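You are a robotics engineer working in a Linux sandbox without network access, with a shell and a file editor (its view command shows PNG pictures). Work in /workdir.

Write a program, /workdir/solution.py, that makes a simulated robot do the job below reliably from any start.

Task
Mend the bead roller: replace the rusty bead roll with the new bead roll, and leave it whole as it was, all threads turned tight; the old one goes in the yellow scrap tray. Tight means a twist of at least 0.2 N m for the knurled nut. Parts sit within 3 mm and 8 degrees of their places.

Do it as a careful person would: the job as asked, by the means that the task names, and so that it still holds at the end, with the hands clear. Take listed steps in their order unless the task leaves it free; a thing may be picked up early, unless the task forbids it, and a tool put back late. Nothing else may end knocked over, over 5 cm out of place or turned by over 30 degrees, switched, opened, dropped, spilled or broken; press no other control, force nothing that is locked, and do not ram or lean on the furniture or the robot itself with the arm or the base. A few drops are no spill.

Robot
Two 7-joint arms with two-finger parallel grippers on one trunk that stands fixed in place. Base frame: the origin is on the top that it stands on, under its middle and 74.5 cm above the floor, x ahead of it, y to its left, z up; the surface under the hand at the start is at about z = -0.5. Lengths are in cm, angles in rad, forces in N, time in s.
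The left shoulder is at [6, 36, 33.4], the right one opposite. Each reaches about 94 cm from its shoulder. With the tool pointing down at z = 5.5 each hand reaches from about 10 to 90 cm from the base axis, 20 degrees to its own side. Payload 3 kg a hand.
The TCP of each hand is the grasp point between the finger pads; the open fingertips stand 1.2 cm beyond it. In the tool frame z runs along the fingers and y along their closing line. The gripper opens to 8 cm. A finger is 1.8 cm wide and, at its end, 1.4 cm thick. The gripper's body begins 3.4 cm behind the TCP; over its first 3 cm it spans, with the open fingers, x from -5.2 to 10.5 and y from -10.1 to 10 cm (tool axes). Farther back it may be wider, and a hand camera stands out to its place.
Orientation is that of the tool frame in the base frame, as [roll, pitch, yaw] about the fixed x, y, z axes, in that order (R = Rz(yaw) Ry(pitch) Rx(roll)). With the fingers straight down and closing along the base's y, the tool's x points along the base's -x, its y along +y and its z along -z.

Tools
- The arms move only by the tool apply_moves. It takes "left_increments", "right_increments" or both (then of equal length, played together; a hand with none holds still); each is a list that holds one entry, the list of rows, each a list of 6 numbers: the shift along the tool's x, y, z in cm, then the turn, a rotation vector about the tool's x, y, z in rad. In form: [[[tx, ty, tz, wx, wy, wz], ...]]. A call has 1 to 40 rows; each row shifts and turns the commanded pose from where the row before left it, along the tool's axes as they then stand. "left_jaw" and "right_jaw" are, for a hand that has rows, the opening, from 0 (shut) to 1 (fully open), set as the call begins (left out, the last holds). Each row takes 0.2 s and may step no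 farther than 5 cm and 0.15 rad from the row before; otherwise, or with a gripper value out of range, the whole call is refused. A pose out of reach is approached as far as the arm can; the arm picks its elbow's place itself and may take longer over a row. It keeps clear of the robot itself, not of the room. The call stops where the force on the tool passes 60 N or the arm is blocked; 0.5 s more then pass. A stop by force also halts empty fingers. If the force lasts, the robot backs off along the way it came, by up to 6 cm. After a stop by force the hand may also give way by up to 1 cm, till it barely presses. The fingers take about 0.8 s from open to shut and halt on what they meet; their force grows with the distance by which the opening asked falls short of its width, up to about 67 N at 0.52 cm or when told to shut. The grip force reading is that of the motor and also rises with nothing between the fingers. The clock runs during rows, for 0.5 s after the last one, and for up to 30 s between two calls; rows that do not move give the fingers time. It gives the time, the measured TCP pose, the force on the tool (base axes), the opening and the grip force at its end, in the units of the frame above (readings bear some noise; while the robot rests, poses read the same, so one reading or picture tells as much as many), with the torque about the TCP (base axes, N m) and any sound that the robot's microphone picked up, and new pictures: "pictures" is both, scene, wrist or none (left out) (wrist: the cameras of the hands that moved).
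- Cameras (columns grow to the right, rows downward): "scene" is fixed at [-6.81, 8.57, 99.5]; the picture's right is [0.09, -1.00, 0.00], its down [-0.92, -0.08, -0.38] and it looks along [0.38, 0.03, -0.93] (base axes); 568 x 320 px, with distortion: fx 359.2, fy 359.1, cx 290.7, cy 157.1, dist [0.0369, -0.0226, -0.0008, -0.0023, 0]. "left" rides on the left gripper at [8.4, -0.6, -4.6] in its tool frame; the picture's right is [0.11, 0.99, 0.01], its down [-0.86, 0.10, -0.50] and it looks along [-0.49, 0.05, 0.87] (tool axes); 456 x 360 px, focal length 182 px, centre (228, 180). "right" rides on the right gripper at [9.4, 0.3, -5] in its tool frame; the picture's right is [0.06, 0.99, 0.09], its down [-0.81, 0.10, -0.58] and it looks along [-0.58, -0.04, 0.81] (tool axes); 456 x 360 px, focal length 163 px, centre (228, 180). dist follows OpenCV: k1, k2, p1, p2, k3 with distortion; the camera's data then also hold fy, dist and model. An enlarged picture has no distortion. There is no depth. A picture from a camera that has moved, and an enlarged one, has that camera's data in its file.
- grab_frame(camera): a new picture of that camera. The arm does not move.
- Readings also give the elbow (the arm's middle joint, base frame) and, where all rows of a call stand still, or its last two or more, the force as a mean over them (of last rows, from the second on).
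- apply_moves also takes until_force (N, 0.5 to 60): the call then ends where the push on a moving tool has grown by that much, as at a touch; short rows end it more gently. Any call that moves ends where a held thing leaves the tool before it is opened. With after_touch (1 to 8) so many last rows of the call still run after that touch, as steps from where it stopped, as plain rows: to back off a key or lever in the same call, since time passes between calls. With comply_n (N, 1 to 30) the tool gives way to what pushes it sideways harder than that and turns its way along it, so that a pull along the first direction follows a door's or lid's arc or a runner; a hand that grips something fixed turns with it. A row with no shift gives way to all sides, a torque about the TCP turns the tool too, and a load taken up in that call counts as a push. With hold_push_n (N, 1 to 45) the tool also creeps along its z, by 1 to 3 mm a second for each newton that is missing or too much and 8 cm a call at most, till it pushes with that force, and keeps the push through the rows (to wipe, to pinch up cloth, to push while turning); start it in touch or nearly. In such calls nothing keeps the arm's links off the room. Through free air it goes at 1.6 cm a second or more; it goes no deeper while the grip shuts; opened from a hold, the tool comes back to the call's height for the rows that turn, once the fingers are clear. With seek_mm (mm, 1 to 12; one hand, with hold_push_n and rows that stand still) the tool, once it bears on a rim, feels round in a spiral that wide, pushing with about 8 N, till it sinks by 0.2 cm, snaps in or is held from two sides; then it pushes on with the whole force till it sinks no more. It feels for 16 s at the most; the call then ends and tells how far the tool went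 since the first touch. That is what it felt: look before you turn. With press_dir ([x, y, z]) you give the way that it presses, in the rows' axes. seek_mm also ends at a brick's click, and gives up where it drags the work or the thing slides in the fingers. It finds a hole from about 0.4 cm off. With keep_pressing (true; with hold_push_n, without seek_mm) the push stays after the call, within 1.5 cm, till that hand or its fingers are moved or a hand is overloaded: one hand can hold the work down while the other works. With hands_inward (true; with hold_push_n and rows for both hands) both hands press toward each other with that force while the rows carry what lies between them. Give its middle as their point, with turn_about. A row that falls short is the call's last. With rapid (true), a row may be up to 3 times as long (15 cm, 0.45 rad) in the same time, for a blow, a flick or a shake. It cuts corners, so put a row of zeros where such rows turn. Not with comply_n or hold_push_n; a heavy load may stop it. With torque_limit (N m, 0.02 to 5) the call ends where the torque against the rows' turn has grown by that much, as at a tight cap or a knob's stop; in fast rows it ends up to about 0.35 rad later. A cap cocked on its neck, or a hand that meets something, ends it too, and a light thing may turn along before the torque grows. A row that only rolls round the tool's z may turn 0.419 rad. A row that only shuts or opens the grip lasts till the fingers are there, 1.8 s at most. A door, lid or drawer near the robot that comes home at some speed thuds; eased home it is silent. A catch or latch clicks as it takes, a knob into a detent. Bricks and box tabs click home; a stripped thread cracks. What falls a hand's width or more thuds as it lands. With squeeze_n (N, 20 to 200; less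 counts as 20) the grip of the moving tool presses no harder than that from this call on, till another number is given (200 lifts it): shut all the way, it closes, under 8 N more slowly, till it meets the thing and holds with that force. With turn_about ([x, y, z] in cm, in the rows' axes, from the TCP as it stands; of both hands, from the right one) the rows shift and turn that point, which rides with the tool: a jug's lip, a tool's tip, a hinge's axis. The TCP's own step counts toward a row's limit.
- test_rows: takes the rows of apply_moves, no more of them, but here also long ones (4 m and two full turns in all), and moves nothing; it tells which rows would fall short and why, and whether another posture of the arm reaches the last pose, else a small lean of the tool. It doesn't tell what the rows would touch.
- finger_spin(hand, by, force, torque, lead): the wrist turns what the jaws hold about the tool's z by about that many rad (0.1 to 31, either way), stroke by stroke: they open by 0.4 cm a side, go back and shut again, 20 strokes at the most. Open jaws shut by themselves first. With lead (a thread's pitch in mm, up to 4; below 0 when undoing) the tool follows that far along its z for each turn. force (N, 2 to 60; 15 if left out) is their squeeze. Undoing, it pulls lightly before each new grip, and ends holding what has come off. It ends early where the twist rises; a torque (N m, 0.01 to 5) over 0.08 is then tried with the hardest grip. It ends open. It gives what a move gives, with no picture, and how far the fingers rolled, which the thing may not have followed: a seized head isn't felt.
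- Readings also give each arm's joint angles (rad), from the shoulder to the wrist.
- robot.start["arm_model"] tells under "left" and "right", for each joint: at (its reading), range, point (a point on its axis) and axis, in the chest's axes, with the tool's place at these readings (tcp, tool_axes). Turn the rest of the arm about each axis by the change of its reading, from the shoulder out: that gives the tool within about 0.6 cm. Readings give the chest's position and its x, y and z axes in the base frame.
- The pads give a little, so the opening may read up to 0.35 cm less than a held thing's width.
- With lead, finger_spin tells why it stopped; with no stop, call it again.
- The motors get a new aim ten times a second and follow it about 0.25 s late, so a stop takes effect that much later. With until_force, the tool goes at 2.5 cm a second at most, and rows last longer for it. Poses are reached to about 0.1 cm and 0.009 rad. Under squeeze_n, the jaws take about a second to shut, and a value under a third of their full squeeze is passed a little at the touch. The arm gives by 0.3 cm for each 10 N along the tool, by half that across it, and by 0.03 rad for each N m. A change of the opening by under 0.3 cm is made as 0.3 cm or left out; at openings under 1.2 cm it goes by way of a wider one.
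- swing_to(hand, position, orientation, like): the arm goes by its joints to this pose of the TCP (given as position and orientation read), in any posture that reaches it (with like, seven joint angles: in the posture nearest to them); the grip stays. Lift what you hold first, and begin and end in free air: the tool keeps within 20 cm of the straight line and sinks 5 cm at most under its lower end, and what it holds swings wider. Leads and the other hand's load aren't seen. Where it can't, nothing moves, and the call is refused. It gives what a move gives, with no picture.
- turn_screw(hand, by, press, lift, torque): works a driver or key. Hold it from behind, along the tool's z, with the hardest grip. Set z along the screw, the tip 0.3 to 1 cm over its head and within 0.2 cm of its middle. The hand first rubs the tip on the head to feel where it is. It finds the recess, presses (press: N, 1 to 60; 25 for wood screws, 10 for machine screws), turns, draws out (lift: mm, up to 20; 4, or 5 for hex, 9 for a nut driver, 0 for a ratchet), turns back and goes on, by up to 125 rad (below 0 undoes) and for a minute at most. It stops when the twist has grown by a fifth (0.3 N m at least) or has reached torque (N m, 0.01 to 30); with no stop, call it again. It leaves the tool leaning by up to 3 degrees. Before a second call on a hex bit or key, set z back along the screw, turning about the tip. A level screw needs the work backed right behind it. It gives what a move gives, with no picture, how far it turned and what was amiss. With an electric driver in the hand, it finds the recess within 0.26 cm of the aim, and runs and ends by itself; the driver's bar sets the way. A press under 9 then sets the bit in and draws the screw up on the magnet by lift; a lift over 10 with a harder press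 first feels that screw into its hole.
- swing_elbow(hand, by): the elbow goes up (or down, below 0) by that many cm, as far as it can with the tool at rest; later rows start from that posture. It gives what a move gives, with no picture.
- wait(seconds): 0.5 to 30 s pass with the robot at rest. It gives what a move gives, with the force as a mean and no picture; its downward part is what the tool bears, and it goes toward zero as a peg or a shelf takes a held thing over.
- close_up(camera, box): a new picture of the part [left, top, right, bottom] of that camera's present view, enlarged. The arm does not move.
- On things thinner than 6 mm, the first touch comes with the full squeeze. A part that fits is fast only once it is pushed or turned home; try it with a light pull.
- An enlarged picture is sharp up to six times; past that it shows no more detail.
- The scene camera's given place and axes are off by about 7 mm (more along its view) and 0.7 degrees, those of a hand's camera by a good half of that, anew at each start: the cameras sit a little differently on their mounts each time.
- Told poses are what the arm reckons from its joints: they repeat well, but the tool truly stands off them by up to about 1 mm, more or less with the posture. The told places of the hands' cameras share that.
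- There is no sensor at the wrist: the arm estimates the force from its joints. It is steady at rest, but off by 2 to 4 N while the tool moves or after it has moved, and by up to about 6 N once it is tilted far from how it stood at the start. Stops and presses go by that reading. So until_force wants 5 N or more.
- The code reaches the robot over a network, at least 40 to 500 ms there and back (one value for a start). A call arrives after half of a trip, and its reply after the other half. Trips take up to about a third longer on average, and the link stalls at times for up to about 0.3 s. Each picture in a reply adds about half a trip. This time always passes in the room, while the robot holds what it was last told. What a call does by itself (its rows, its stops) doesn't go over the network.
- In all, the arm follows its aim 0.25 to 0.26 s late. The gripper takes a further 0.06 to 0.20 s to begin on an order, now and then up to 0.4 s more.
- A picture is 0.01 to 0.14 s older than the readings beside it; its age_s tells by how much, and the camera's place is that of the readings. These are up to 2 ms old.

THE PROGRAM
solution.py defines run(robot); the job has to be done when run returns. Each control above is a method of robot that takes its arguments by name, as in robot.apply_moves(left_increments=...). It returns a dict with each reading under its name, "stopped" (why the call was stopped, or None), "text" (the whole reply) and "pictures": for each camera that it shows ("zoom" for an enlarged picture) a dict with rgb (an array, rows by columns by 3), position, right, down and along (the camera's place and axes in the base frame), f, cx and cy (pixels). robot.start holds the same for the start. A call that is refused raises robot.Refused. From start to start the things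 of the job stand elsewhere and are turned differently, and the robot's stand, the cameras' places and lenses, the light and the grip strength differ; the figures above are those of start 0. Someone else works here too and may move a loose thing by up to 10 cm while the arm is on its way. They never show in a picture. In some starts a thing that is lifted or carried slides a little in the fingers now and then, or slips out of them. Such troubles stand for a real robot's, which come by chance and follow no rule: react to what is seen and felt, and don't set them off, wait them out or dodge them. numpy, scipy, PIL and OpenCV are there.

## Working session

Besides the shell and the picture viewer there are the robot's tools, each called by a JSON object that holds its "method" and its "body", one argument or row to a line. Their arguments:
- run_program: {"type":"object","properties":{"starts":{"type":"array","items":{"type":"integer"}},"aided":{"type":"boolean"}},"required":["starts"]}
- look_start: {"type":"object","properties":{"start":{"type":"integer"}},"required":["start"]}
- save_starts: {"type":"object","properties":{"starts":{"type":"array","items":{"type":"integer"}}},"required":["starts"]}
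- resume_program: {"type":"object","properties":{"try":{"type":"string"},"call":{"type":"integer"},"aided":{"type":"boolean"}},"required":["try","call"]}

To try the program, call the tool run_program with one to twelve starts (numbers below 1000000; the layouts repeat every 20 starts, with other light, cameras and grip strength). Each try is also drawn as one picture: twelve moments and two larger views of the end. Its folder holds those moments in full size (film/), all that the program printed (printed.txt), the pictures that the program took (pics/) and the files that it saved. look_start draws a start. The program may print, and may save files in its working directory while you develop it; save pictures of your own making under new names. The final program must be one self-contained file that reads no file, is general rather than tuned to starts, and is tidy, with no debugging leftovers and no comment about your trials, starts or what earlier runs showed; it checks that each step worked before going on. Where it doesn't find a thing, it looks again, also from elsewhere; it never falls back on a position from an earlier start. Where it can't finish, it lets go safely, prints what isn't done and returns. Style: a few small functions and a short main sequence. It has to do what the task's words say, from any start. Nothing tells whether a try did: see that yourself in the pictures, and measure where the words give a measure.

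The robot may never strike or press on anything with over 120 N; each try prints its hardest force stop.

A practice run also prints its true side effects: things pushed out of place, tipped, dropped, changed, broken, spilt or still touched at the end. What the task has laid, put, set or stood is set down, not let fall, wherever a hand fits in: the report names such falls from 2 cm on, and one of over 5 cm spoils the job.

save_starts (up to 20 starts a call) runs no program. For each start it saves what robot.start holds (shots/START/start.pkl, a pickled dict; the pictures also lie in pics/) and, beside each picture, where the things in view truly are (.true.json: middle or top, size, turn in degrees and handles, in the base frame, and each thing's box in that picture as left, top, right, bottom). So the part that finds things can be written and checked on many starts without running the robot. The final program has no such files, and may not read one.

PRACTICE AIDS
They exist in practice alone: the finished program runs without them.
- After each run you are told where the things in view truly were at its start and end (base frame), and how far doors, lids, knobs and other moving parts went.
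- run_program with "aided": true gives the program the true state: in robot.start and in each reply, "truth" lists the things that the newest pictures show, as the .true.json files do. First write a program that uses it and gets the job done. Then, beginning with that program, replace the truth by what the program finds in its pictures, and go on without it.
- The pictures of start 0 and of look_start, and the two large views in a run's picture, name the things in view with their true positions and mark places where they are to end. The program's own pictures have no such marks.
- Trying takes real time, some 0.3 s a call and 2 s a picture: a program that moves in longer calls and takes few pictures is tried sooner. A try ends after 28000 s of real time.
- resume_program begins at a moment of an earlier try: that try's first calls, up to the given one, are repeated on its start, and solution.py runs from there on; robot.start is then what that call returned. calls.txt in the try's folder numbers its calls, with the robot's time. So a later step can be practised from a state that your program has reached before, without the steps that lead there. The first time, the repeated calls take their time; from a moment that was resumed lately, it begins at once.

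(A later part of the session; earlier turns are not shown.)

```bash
# ---- scene
rep('4_scene.py','''GUESSED = (0.6, 0.6, 0.15, 0, 0.03, 0.08, 0, 0)
''','''SHIFTED = (0.6, 0.6, 0.05, 0, 0, 0.08, 0, 0)
TUMBLED = (0.6, 0.6, 0.4, 0.12, 0.12, 0.12, 0, 0)
''')
rep('4_scene.py','''(0.4, 0.3, 0.2, 0.12, 0.08)
''','''(0.4, 0.3, 0.2, 0.12, 0.08)
BORNE_OUT = 0.75
''')
sub('4_scene.py','    def clearance(','def calibrate_on_fingers','''    def clearance(self, points, but=()):
        return min(points[:, 2].min() - self.height, *(thing.gaps(points).min() for thing in self.known(but)))

    def seat(self, part):
        return self.frame.pose @ part.seat

    def over_seat(self, part):
        """How high the part stands over its seat, if it is in line with it."""
        off = inv(self.seat(part)) @ part.pose
        turned = min(norm(turn_of(off @ turn @ flip)) for turn in part.turns for flip in jaws(0))
        return off[2, 3] if norm(off[:2, 3]) < 0.3 and turned < (0.3 if part.small else 0.1) else np.inf

    def note_mat(self, view):
        """Marks where the view shows the bare mat."""
        points = TABLE + (0, 0, self.height)
        bare, in_view = view.shows(["mat"], points)
        seen = apply(view.from_base, points)
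        in_view &= (bare | ~hidden(seen, self.in_the_way(view), 0.7)) & (norm(seen) < 2 * view.told[2, 3])
        self.bare[in_view] = bare[in_view]
        taken = cv2.medianBlur(np.uint8(self.bare).reshape(len(AHEAD), -1), 5).ravel() == 0
        self.room = cKDTree(TABLE[taken]).query(TABLE)[0]
        self.table = Solid((TABLE[self.room > 2.5, None] + box(2.5, 2.5, 99)).reshape(-1, 3))

    def spots_for(self, thing):
        """Where the thing may have come to lie: anywhere on the table, and a part also up on the frame."""
        spots = self.floor(TABLE[(TABLE % (1 + (thing.span > 14)) == 0).all(axis=1)])
        spots = spots[self.table.distance(spots) < (3 if isinstance(thing, Part) else 0.6 * thing.corners[0, 1])]
        if not isinstance(thing, Part):
            return spots
        on_frame = spots[self.frame.gaps(spots) < 0.1]
        return np.vstack([spots] + [on_frame + (0, 0, z) for z in range(1, 11)])

    def guesses(self, views, thing):
        """The few poses that best explain those patches of the thing's colour that no known thing explains."""
        alike = [other for other in self.known([thing]) if other.colour == thing.colour]
        labels = {view: view.painted(view.labels, [(t.solids, self.seen_pose(view, t)) for t in alike], "known")
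                  for view in views}
        spots, reach = self.spots_for(thing), thing.span / 6
        spots = spots[np.any([view.shows([thing.colour], spots + shift, labels[view])[0] for view in views
                              for shift in box((-reach, 0, reach), (-reach, 0, reach), [1])], axis=0)]
        yaws = np.arange(0, 2 * np.pi, 1.2 if thing.small else min(np.pi / 10, 5 / thing.span))
        batches = [spread(spots, yaws, lie) for lie in thing.lies[:1 if thing.small else 4]]
        poses = np.vstack(batches)
        merit = np.concatenate([colour_scores(labels, thing, batch) * 0.97 ** n for n, batch in enumerate(batches)])
        for _ in range(4):
            if merit.max(initial=0) > 0.2:
                best = poses[merit.argmax()]
                merit[norm(place(poses) - place(best)) < 2.5] = 0
                yield best

    def snap(self, views, thing):
        """Slides and turns the thing to where its edges lie on the most contrast."""
        steps = np.linspace(-1, 1, 7 if thing.small else 13) * (0.8 + thing.span / 12)
        middle, yaws = apply(thing.pose, thing.middle * (0, 0, 1)), np.linspace(-0.3, 0.3, 5 if thing.small else 15)
        moves = spread(middle + box(steps, steps, [0]), yaws, pose(-middle))
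        merit = sum(edge_scores(view.zoom, [(thing.solids, view.from_base @ thing.pose), *self.in_the_way(view, [thing])],
                                moves, (steps[1] - steps[0]) * 0.7) for view in views)
        thing.put(moves[merit.argmax()] @ thing.pose)

    def measure(self, views, thing, leeway, reaches=NEAR):
        """Fits the thing to the views, if their edges and colours bear it out. Gives how well they do, or zero."""
        centre = level(apply(thing.pose, thing.middle * (0, 0, thing.small)), heading(thing.pose))
        pivot = thing.local if isinstance(thing.carrier, Arm) else inv(centre) @ thing.pose
        zooms = [view.zoom for view in views]
        around = {view: self.in_the_way(view, [thing]) for view in views + zooms}
        axes = {view: self.seen_pose(view, thing) @ inv(pivot) for view in around}

        def seen(change, view):
            return axes[view] @ pose(change[:3], change[3:6]) @ pivot @ np.diag([*stretching(change), 1])

        change = match(zooms, lambda change, view: ([(thing.solids, seen(change, view))], around[view]), leeway, reaches)
        edges = [edge_votes(view, [(thing.solids, seen(change, view)), *around[view]], 0) for view in zooms]
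        colours = [colour_votes(view, thing.colour, apply(seen(change, view), thing.marks()[0]), around[view])
                   for view in views]
        merit = share(edges, 0) + 0.45 * share(colours, 1)
        if merit < BORNE_OUT:
            return 0
        thing.local = thing.local @ inv(pivot) @ pose(change[:3], change[3:6]) @ pivot
        if change[6]:
            thing.stretch(stretching(change))
        return merit

    def recognise(self, views, thing, guesses, leeway):
        """Puts the thing where it best fits the views, starting from the guesses. Tells whether it fits anywhere."""
        if thing.small:
            spots = [place(guess) for guess in guesses]
            guesses = [T for lie in thing.lies for T in spread(spots, np.arange(10) * np.pi / 5, lie)]
        shape = [solid.points for solid in thing.solids]
        found = [(BORNE_OUT - 0.1, None, shape)]
        for guess in guesses:
            thing.put(guess)
            self.snap(views, thing)
            merit = self.measure(views, thing, leeway, WIDE)
            if isinstance(thing, Part):
                body = apply(thing.pose, np.vstack([thing.points, (thing.skin + thing.middle) / 2]))
                merit += min(0, self.clearance(body, [thing]) + 0.15)
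            found.append((merit, thing.pose, [solid.points for solid in thing.solids]))
            if leeway[6]:
                thing.reshape(shape)
        _, best, shape = max(found, key=lambda option: option[0])
        thing.put(best)
        thing.reshape(shape)
        return not thing.lost


''')
rep('4_scene.py','return np.mean([support(view, sum(view.own_hand(mount), []), n) for view in views for n in (0, 1)])','return share([edge_votes(view, sum(view.own_hand(mount), []), n) for view in views for n in (0, 1)], 0)')

# ---- moves
sub('5_moves.py','def crowding(',None,'''def crowding(scene, points, margin, but=None):
    """Zero where the points keep the margin from the table and from all things but one, and one where they touch."""
    return max(0, 1 - scene.clearance(points.reshape(-1, 3), [but]) / margin) ** 2


def travel(scene, arm, goal, **options):
    """Takes the hand to the goal by the lowest way that is clear, with the other arm out of the way."""
    def way(rise, descent, bow):
        up = raised(arm.pose, rise)
        return np.array([up, *arm.path(up, raised(goal, descent), bow=bow)])

    def risk(hands):
        return 30 * arm.strain(hands).max() ** 2 + 200 * crowding(scene, apply(hands, points), 3, arm.load)

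    if scene.at_work is not arm:
        travel(scene, scene.at_work, scene.at_work.lookouts[0])
        scene.at_work = arm
    points = hand_points(max(arm.opening, options.get("opening", 0)), arm.load)[::2]
    shapes = box(RISES, RISES, (0, 6, -6, 12, -12))
    up, *across = hands = way(*shapes[cheapest(abs(shapes).sum(axis=1), lambda n: risk(way(*shapes[n])))[1]])
    if not arm.follow(arm.path(arm.pose, up) + across + arm.path(hands[-1], goal), **options):
        raise Trouble(f"the {arm.name} arm was stopped on its way")
    if norm(arm.wrist(arm.pose) - arm.wrist(goal)) > 1.5:
        arm.beyond_reach.append(goal)
        raise Trouble(f"the {arm.name} arm does not reach that far")


def look_round(scene, over, points=None):
    """Views from all round, with the hand as near to that place as it can be, and zooms on the points."""
    arm, views, shifts = scene.arms[int(over[1] > 28)], [], np.arange(-12, 13, 4)
    spots = over + box(shifts, shifts, RISES)
    for twist, back in ((0, 8), (-2, 0), (0, 0), (2, 0)):
        hands = np.array([pointing(at, twist - arm.twist(pointing(at, 0))) for at in spots]) @ pose((-back, 0, 0))
        prices = norm(spots - over) + 20 * arm.strain(hands) ** 2
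        _, best = cheapest(prices, lambda n: 200 * crowding(scene, apply(hands[n], hand_points(5)), 4))
        travel(scene, arm, hands[best], opening=5)
        views.append(arm.look())
        if points is not None:
            views[-1].zoom = arm.look(points)
    return views


def inspect(scene, thing, guess):
    """Looks closely at where the thing is guessed to be, and tells whether it is there."""
    middle, reach = apply(guess, thing.middle), thing.span / 2 + 1.5
    top = apply(guess, thing.corners)[:, 2].max()
    views = look_round(scene, np.append(middle[:2], top + (8 if thing.small else 14)), middle + box(reach, reach, 2.5))
    guesses = [T for T in scene.guesses(views, thing) if norm(place(T) - place(guess)) < reach + 2]
    leeway = TUMBLED if isinstance(thing, Part) else SHIFTED if scene.sized else UNSIZED
    return scene.recognise(views, thing, guesses[:1 if thing.small else 4] or [guess], leeway)


def find(scene, thing):
    """Looks for the thing from above where the hand is, then from elsewhere."""
    before, here = None if thing.lost else thing.pose, place(scene.at_work.pose)
    scene.at_work.rise_to(24)
    thing.put(None)
    for x, y in (here[:2], *SEARCH):
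        for guess in list(scene.guesses(look_round(scene, np.array([x, y, 28])), thing)):
            if inspect(scene, thing, guess):
                if before is not None and np.cos(heading(thing.pose) - heading(before)) < 0:
                    thing.put(thing.pose @ level((0, 0, 0), np.pi))
                if isinstance(thing, Part) and -0.3 < scene.over_seat(thing) < thing.depth + 0.3:
                    thing.put(thing.pose, scene.frame)
                return
    raise Trouble(f"the {thing.name} is nowhere to be seen")


def confirm(scene, thing, view):
    """Measures the thing from where the hand is, and tells whether it is about where it was."""
    arm = view.arm
    leeway = {arm: HELD, scene.frame: SEATED}.get(thing.carrier, LOOSE) if isinstance(thing, Part) else STANDING
    if thing.small:
        view.zoom = arm.look(apply(thing.pose, thing.corners))
    return scene.measure([view], thing, leeway) or scene.measure([view], thing, np.multiply(leeway, 3), WIDE)


def check(scene, *things):
    """Measures the things. One that has gone is found anew, and the step has to begin again."""
    view = scene.at_work.look()
    for thing in things:
        if not confirm(scene, thing, view):
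            if thing is not view.arm.load:
                find(scene, thing)
            raise Trouble(f"the {thing.name} was not where it had been")


def overlook(scene):
    """Takes both hands over the table, calibrates their cameras and finds the large things. Gives the views."""
    right, left = scene.arms
    views = []
    for arm in scene.arms:
        arm.rise_to(35)
    for arm, lookout, opening in ((right, 2, 8), (left, 1, 8), (left, 0, 3), (right, 1, 3)):
        scene.at_work = arm
        arm.move(arm.lookouts[lookout], opening=opening)
        views.append(arm.look())
        arm.finger_views.append(arm.look(apply(arm.pose, box(1, opening / 2 + 1.6, (-2, TIP)))))
    for arm in scene.arms:
        calibrate_on_fingers(arm)
    for view in views:
        scene.note_mat(view)
    for thing in scene.things[:4]:
        scene.recognise(views, thing, list(scene.guesses(views, thing)), UNSIZED)
    return views


def size_up(scene):
    """Looks at the roller from all round. Finds the height of the table, and gives the size of the roller."""
    frame = scene.frame
    views = look_round(scene, apply(frame.pose, (0, 0, 18)), apply(frame.pose, frame.corners))
    frame.reshape([piece * frame.span / 20 for piece in FRAME + [BAR[0] + (0, 0, 9.4)]])
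    if not scene.measure(views, frame, UNSIZED[:7] + (0,), WIDE):
        frame.put(None)
        raise Trouble("the bead roller was not where it had been")
    calibrate_on_frame(frame, scene.at_work, [view.zoom for view in views])
    frame.reshape([piece * frame.span / 20 for piece in FRAME])
    scene.height, scene.sized = frame.pose[2, 3], True
    for thing in set(scene.stands) & set(scene.known()):
        thing.put(raised(thing.pose, scene.height - thing.pose[2, 3]))
    return frame.span / 20
''')
rep('5_moves.py','''
def cheapest(''','''
RISES = (0, 2.5, 5, 8, 12, 17, 23, 30)
SEARCH = ((30, 5), (38, -22), (38, 36), (18, 12), (58, -25), (58, 48))


def cheapest(''')
rep('5_moves.py','np.argsort(prices)[:200]','np.argsort(prices)[:400]')
rep('4_scene.py','self.height = 0.0','self.height, self.sized = 0.0, False')
rep('3_arm.py','''[(42, -48, 38), (36, 2, 33), (42, -32, 33), (54, -12, 36)],
            "left": [(38, 56, 35), (38, 28, 33), (54, 40, 36)]}''','''[(42, -48, 38), (36, 2, 33), (42, -32, 33)], "left": [(38, 56, 35), (38, 28, 33)]}''')
EOF
python3 /tmp/e3.py && cat > dev/src/6_steps.py <<'EOF'


# ---------------------------------------------------------------- taking and putting

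SLACK = 1.2
YAWS = np.arange(24) * np.pi / 12
PITCHES = np.linspace(-0.45, 0.8, 11)
TOO_HARD = 30


def best_hand(scene, arm, hands, part, prices=0, swings=(pose(),)):
    """The cost and the index of the easiest of these poses for a hand round the part, with room for the swings."""
    points, swung = hand_points(part.width + SLACK, arm.load), hands[:, None] @ swings
    prices = prices + 10 * arm.strain(swung).max(axis=1) ** 2 + 0.1 * abs(arm.twist(hands))
    return cheapest(prices, lambda n: TOO_HARD * crowding(scene, apply(swung[n], points), 0.15, part)
                    + 15 * crowding(scene, apply(swung[n], HAND_SKIN), 1, part))


def choose_grip(scene, part, goal, twist=None):
    """The cost, the arm and the grip that best suit the part both where it is and at the goal."""
    options = []
    for arm, grip in itertools.product(scene.arms, part.grips):
        here, there = (T @ part.turns @ grip for T in (part.pose, goal))
        off_twist = 0 if twist is None else 8 * abs(arm.twist(here) - twist)
        cost, n = best_hand(scene, arm, here, part, 10 * lean(here) ** 2 + off_twist)
        later, _ = best_hand(scene, arm, raised(there, 0.3), part, 10 * lean(there) ** 2)
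        options.append((cost + later + abs(grip[0, 3]) + 2 * (arm.side > 0), cost, arm, part.turns[n] @ grip))
    return min(options, key=lambda option: option[0])[1:]


def reach_for(scene, part, cost, arm, grip):
    """Brings the open hand round the part, looking at it on the way."""
    if cost > 2 * TOO_HARD:
        part.put(None)
        raise Trouble(f"no hand can get at the {part.name}")
    near = [thing for thing in scene.stands if not thing.lost and thing.gaps([place(part.pose)]) < 2]
    travel(scene, arm, drawn_back(part.pose @ grip, 7), opening=part.width + SLACK)
    arm.unwind()
    for way in ((6, 5, 4, 3), (2.4, 1.8, 1.3, 0.9, 0.55, 0.3, 0.12, 0)):
        check(scene, *near, part)
        hands = [drawn_back(part.pose @ grip, by) for by in way]
        arm.follow(arm.path(arm.pose, hands[0]) + hands[1:], until_force=9)
        if norm(place(arm.pose) - place(hands[-1])) > 0.5:
            arm.move(drawn_back(arm.pose, 5))
            arm.beyond_reach.append(hands[-1])
            raise Trouble(f"the hand met something on its way to the {part.name}")


def let_go(arm, part):
    arm.follow([arm.pose, drawn_back(arm.pose, 2), drawn_back(arm.pose, 4)], opening=max(part.width, 0) + SLACK)


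def shut_on(arm, part, rows=(), squeeze=None, **options):
    """Shuts the jaws on the part and runs the rows. Tells whether they ran to their end."""
    done = arm.play([STILL, *rows], opening=0, squeeze_n=squeeze or part.squeeze, **options)
    if arm.opening < 0.4:
        let_go(arm, part)
        raise Trouble(f"the fingers missed the {part.name}")
    return done


def lift(arm, part, grip):
    """Draws up the part that the jaws have shut on, and so lined up between them."""
    miss = place(inv(arm.pose) @ part.pose @ grip)
    arm.load, part.carrier, part.local = part, arm, pose(miss * (1, 0, 1)) @ inv(grip)
    if not arm.move(raised(arm.pose, part.depth + 0.5), stride=0.5, until_force=15):
        let_go(arm, arm.unload())
        part.put(None)
        raise Trouble(f"the {part.name} does not come free")


def pick_up(scene, part, cost, arm, grip):
    reach_for(scene, part, cost, arm, grip)
    shut_on(arm, part)
    lift(arm, part, grip)
    return arm


def take(scene, part, goal):
    """Gives the arm that holds the part, picking it up first if need be."""
    return part.carrier if isinstance(part.carrier, Arm) else pick_up(scene, part, *choose_grip(scene, part, goal))


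def lower(arm, hand, beyond=0.6):
    """Lowers the hand to that pose, or so far beyond, till it feels a touch. Gives the height over it where it stops."""
    height = arm.pose[2, 3] - hand[2, 3] - 0.2
    heights = [*np.arange(height, 0.5, -0.3), *np.arange(min(height, 0.4), -0.7, -0.12)]
    arm.follow([raised(hand, h) for h in heights if h > -beyond] + [raised(hand, -beyond)], until_force=6)
    return arm.pose[2, 3] - hand[2, 3]


def set_down(scene, arm, spots, prices, stands=(), lies=None, swings=(pose(),)):
    """Sets the held part down on the best of the spots, and looks how it has come to lie."""
    part = arm.load
    lies = lies or [lie for lie in part.lies[0] @ part.turns if lie[0, 0] > 0.99 and lean(lie @ inv(part.local)) < 0.7]
    goals = np.vstack([spread(spots, YAWS, lie) for lie in lies or [part.resting(part.pose)]])
    hands = raised(goals, 0.8) @ inv(part.local)
    prices = np.resize(np.repeat(prices, len(YAWS)), len(hands)) + 10 * lean(hands) ** 2
    goal = goals[best_hand(scene, arm, hands, part, prices + abs(arm.twist(hands) - arm.twist(arm.pose)), swings)[1]]
    travel(scene, arm, raised(goal, 4.5) @ inv(part.local))
    if stands:
        check(scene, *stands)
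    confirm(scene, part, arm.look())
    hand = goal @ inv(part.local)
    arm.move(raised(hand, 2), until_force=9)
    lowest = apply(hand, hand_points(arm.opening))[:, 2].min() - apply(goal, part.points)[:, 2].min()
    lower(arm, hand, min(0.6, lowest - 0.1))
    let_go(arm, arm.unload())
    if confirm(scene, part, arm.look()) < 1.1:
        find(scene, part)


def put_on_mat(scene, arm, **how):
    """Lays the held part on the bare mat, close by, with room round it and away from the table's edge."""
    part = arm.load
    free = (TABLE % 3 == 0).all(axis=1) & (scene.room > part.span / 2 + 2)
    spots = TABLE[free] + (0, 0, scene.height)
    prices = 0.25 * norm(spots - place(arm.pose)) + 0.7 * (scene.table.distance(spots) + 9).clip(0)
    for thing in scene.known([part]):
        wish = part.span / 2 + (7 if np.ptp(thing.corners[:, 2]) > 5 else 5)
        prices += (wish - thing.gaps(spots)).clip(0) ** 2 / 3
    set_down(scene, arm, spots, prices, **how)


# ---------------------------------------------------------------- parts that have fallen

def leaning_grips(part):
    """Hand poses at each of the PITCHES that close across a level axis of the part, however it lies."""
    axes = np.vstack([(part.pose @ turn)[:3, :3].T for turn in part.turns]) if part.small else [
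        unit(np.cross(part.pose[:3, 0], (0, 0, 1)))]
    yaws = {round(np.arctan2(y, x) + side * np.pi / 2, 2) for x, y, z in axes if abs(z) < 0.6 for side in (-1, 1)}
    hands = []
    for along in (0,) if part.small else (0, -2, 2, -5, 5):
        section = apply(part.pose, part.points if part.small else part.points * (0, 1, 1) + (along, 0, 0))
        middle = apply(part.pose, part.middle + (along, 0, 0))
        for yaw, pitch, gap in itertools.product(yaws, PITCHES, (0.25, 0.75)[:1 + (np.ptp(section[:, 2]) > 1.7)]):
            height = section[:, 2].min() + gap + (TIP - PAD) * np.cos(pitch) + 0.85 * abs(np.sin(pitch))
            hands.append(drawn_back(pointing((*middle[:2], height), yaw, pitch), PAD))
    return np.array(hands)


def turn_over(scene, part):
    """Takes a fallen part as best it can, and sets it on the mat as nearly upright as the hand's leaning allows."""
    hands, ends = leaning_grips(part), np.array([pointing((0, 0, 0), 0, pitch) for pitch in PITCHES])
    held = inv(hands) @ part.pose
    tilts = tilt(ends @ held[:, None]) if part.small else abs((ends @ held[:, None])[..., 2, 0])
    askew = np.arccos(abs(held[:, 1, :3]).max(axis=1).clip(0, 1)) * part.small
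    prices = 8 * tilts.min(axis=1) + 8 * askew + 2 * lean(hands) + norm(apply(held, [part.middle])[:, 0])
    options = [(*best_hand(scene, arm, hands, part, prices - prices.min() + arm.side), arm) for arm in scene.arms]
    cost, n, arm = min(options, key=lambda option: option[0])
    pick_up(scene, part, cost, arm, inv(held[n]))
    end = ends[np.argmin(tilts[n] + 0.05 * abs(PITCHES))]
    swings = inv(end) @ ends[::5] if tilts[n].min() > 0.4 else [pose()]
    put_on_mat(scene, arm, lies=[part.resting(end @ part.local)], swings=swings)


def set_right(scene, part):
    """Sees to it that a loose part is found, and that it lies upright where a hand can take it."""
    for _ in range(8):
        if part.lost:
            find(scene, part)
        upright = tilt(part.pose @ part.turns).min() < 0.2
        if part.carrier or upright and choose_grip(scene, part, part.pose)[0] < TOO_HARD:
            return
        turn_over(scene, part)
    raise Trouble(f"the {part.name} does not stay upright")


# ---------------------------------------------------------------- the steps of the job

STROKE = 3.77


def lay_aside(scene, part):
    if part.carrier or scene.frame.gaps(apply(part.pose, part.skin)).min() < 1:
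        put_on_mat(scene, take(scene, part, scene.seat(part)))


def scrap(scene, roll):
    tray = scene.tray
    arm = take(scene, roll, raised(tray.pose, 4))
    spots = scene.floor(apply(tray.pose, box((-2, 0, 2), (-1.5, 0, 1.5), [0])))
    set_down(scene, arm, spots, norm(spots - place(tray.pose)), [tray])
    if tray.bounds.distance(apply(inv(tray.pose) @ raised(roll.pose, -1), box(5, [0], [0]))).max() > 0:
        raise Trouble("the rusty roll does not lie in the tray")


def guide_in(scene, arm, part, stop=0.0, twist=None):
    """Lowers the held part to that height over its seat, by sight and then by touch. Tells whether it stops there."""
    hands = raised(scene.seat(part), stop) @ part.turns @ inv(part.local)
    off_twist = 0 if twist is None else 8 * abs(arm.twist(hands) - twist)
    turn = part.turns[best_hand(scene, arm, hands, part, 10 * lean(hands) ** 2 + off_twist)[1]]
    travel(scene, arm, raised(scene.seat(part) @ turn, part.depth + 3.5) @ inv(part.local))
    for height in (1.3, 0.5):
        check(scene, scene.frame, part)
        arm.move(raised(scene.seat(part) @ turn, part.depth + height) @ inv(part.local), stride=0.5, until_force=9)
    check(scene, scene.frame)
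    return abs(lower(arm, raised(scene.seat(part) @ turn, stop) @ inv(part.local))) < 0.4


def check_seated(scene, part):
    check(scene, scene.frame, part)
    if abs(scene.over_seat(part)) > 0.3:
        raise Trouble(f"the {part.name} is not in its seat")


def fit(scene, part):
    if part.carrier is scene.frame and abs(scene.over_seat(part)) < 0.2:
        return
    arm = take(scene, part, scene.seat(part))
    if not guide_in(scene, arm, part):
        arm.move(raised(arm.pose, part.depth + 1), stride=0.5)
        raise Trouble(f"the {part.name} has not gone home")
    let_go(arm, arm.unload(scene.frame))
    check_seated(scene, part)


def turning(angle, step=0.419, lead=PITCH):
    """Rows that roll the hand by that angle, tightening if it is positive, and follow the thread."""
    n = int(np.ceil(abs(angle) / step))
    return [[0, 0, lead * angle / n / (2 * np.pi), 0, 0, angle / n]] * n


def pressing(rows, depth):
    """The rows with the hand bearing down, which keeps the roller from turning along with the nut."""
    return [[0, 0, depth, 0, 0, 0], *rows, [0, 0, -depth, 0, 0, 0]]


def stroke(arm, nut, rows, **options):
    """Grips the nut and turns it. Tells whether it turned all the way."""
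    before = arm.twist(arm.pose)
    done = shut_on(arm, nut, rows, **options)
    height = nut.local[2, 3] + (arm.twist(arm.pose) - before) * PITCH / (2 * np.pi)
    nut.local = raised(nut.local, max(height, nut.seat[2, 3] - 0.05) - nut.local[2, 3])
    return done


def swing_back(arm, nut, twist):
    """Opens the jaws, and takes the hand back to that twist and to the height at which it grips the nut."""
    sunk = float((nut.pose @ nut.grips[0] - arm.pose)[2, 3])
    rows = [STILL, [0, 0, -sunk * (abs(sunk) > 0.12), 0, 0, 0]] + turning(float(arm.twist(arm.pose) - twist), lead=0)
    arm.play(rows, opening=nut.width + SLACK)


def holds_fast(arm):
    """Tries what the jaws hold with a light pull."""
    before = arm.pose[2, 3]
    arm.play([[0, 0, -0.3, 0, 0, 0]])
    if arm.pose[2, 3] - before > 0.15:
        return False
    arm.play([[0, 0, 0.3, 0, 0, 0]])
    return True


def unscrew(scene, nut):
    if nut.carrier is not scene.frame:
        return
    cost, arm, grip = choose_grip(scene, nut, nut.pose, -STROKE / 2)
    reach_for(scene, nut, cost, arm, grip)
    stroke(arm, nut, pressing(turning(-STROKE / 6, 0.07), 0.6), squeeze=200)
    for n in range(18):
        swing_back(arm, nut, -STROKE / 2)
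        if n == 0:
            check(scene, scene.frame)
        stroke(arm, nut, turning(-STROKE))
        if n >= 5 and not holds_fast(arm):
            nut.put(arm.pose @ inv(grip))
            return lift(arm, nut, grip)
    let_go(arm, nut)
    raise Trouble("the knurled nut does not come off")


def start_thread(scene, nut):
    arm = take(scene, nut, scene.seat(nut))
    on_stud = guide_in(scene, arm, nut, nut.depth, STROKE / 2)
    if on_stud:
        arm.play(turning(STROKE), turn_about=place(nut.local).tolist())
    if not on_stud or not holds_fast(arm):
        arm.move(raised(arm.pose, 2))
        raise Trouble("the knurled nut has not caught its thread")
    let_go(arm, arm.unload(scene.frame))
    nut.local = raised(nut.seat, nut.depth - 0.15)


def screw_on(scene, nut):
    """Runs the nut down with a light grip, and then twists it slowly with a hard one till it resists."""
    if nut.carrier is not scene.frame:
        start_thread(scene, nut)
    cost, arm, grip = choose_grip(scene, nut, nut.pose, STROKE / 2)
    reach_for(scene, nut, cost, arm, grip)
    for _ in range(18):
        ran_freely = stroke(arm, nut, pressing(turning(STROKE), 0.3), squeeze=20, torque_limit=0.3)
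        if scene.over_seat(nut) < (0 if ran_freely else 0.25):
            if not stroke(arm, nut, pressing(turning(0.3, 0.015), 0.6), squeeze=200, torque_limit=0.5):
                let_go(arm, nut)
                return check_seated(scene, nut)
        swing_back(arm, nut, STROKE / 2)
    let_go(arm, nut)
    raise Trouble("the knurled nut does not get tight")


def attempt(step, scene, *parts):
    """Does a step. If it goes wrong, the hand is emptied and the step begins anew from what is then seen."""
    for failures in range(8):
        try:
            if failures and scene.at_work.load:
                put_on_mat(scene, scene.at_work)
            for thing in (scene.frame, scene.tray):
                if thing.lost and step not in (overlook, withdraw):
                    find(scene, thing)
            for part in parts:
                set_right(scene, part)
            return step(scene, *parts)
        except Trouble as trouble:
            if failures == 7:
                raise
            print(f"Trying again: {trouble}.")


def survey(scene):
    """Finds everything on the table, and gives the parts."""
    views = attempt(overlook, scene)
    nuts, bar, keepers, old, new = make_parts(attempt(size_up, scene))
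    for part in (*nuts, bar, *keepers, old):
        part.put(scene.seat(part), scene.frame)
    scene.things += [*nuts, bar, *keepers, old, new]
    if not scene.recognise(views, new, list(scene.guesses(views, new)), LOOSE):
        find(scene, new)
    return nuts, bar, keepers, old, new


def withdraw(scene):
    """Sets down what a hand may still hold, and takes it clear of the work."""
    arm = scene.at_work
    if arm.load:
        put_on_mat(scene, arm)
    travel(scene, scene.at_work, scene.at_work.lookouts[0])


def mend(scene, steps):
    """Lists the steps, and strikes each off when it is done."""
    nuts, bar, keepers, old, new = survey(scene)
    steps += [(step, nut) for nut in nuts for step in (unscrew, lay_aside)]
    steps += [(lay_aside, part) for part in (bar, *keepers)] + [(scrap, old)]
    steps += [(fit, part) for part in (new, *keepers, bar)] + [(screw_on, nut) for nut in nuts]
    while steps:
        attempt(steps[0][0], scene, steps[0][1])
        del steps[0]


def run(robot):
    scene, steps = Scene(robot), []
    try:
        mend(scene, steps)
        print("The bead roller is mended.")
    except (Trouble, robot.Refused) as trouble:
        left = ", ".join(f"{step.__name__.replace('_', ' ')} ({part.name})" for step, part in steps)
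        print(f"Giving up: {trouble}. Not done: {left or 'the whole job'}.")
    try:
        attempt(withdraw, scene)
    except (Trouble, robot.Refused) as trouble:
        print(f"The hands are not clear: {trouble}.")
EOF
python3 dev/build.py
```

```text
1330 lines
```

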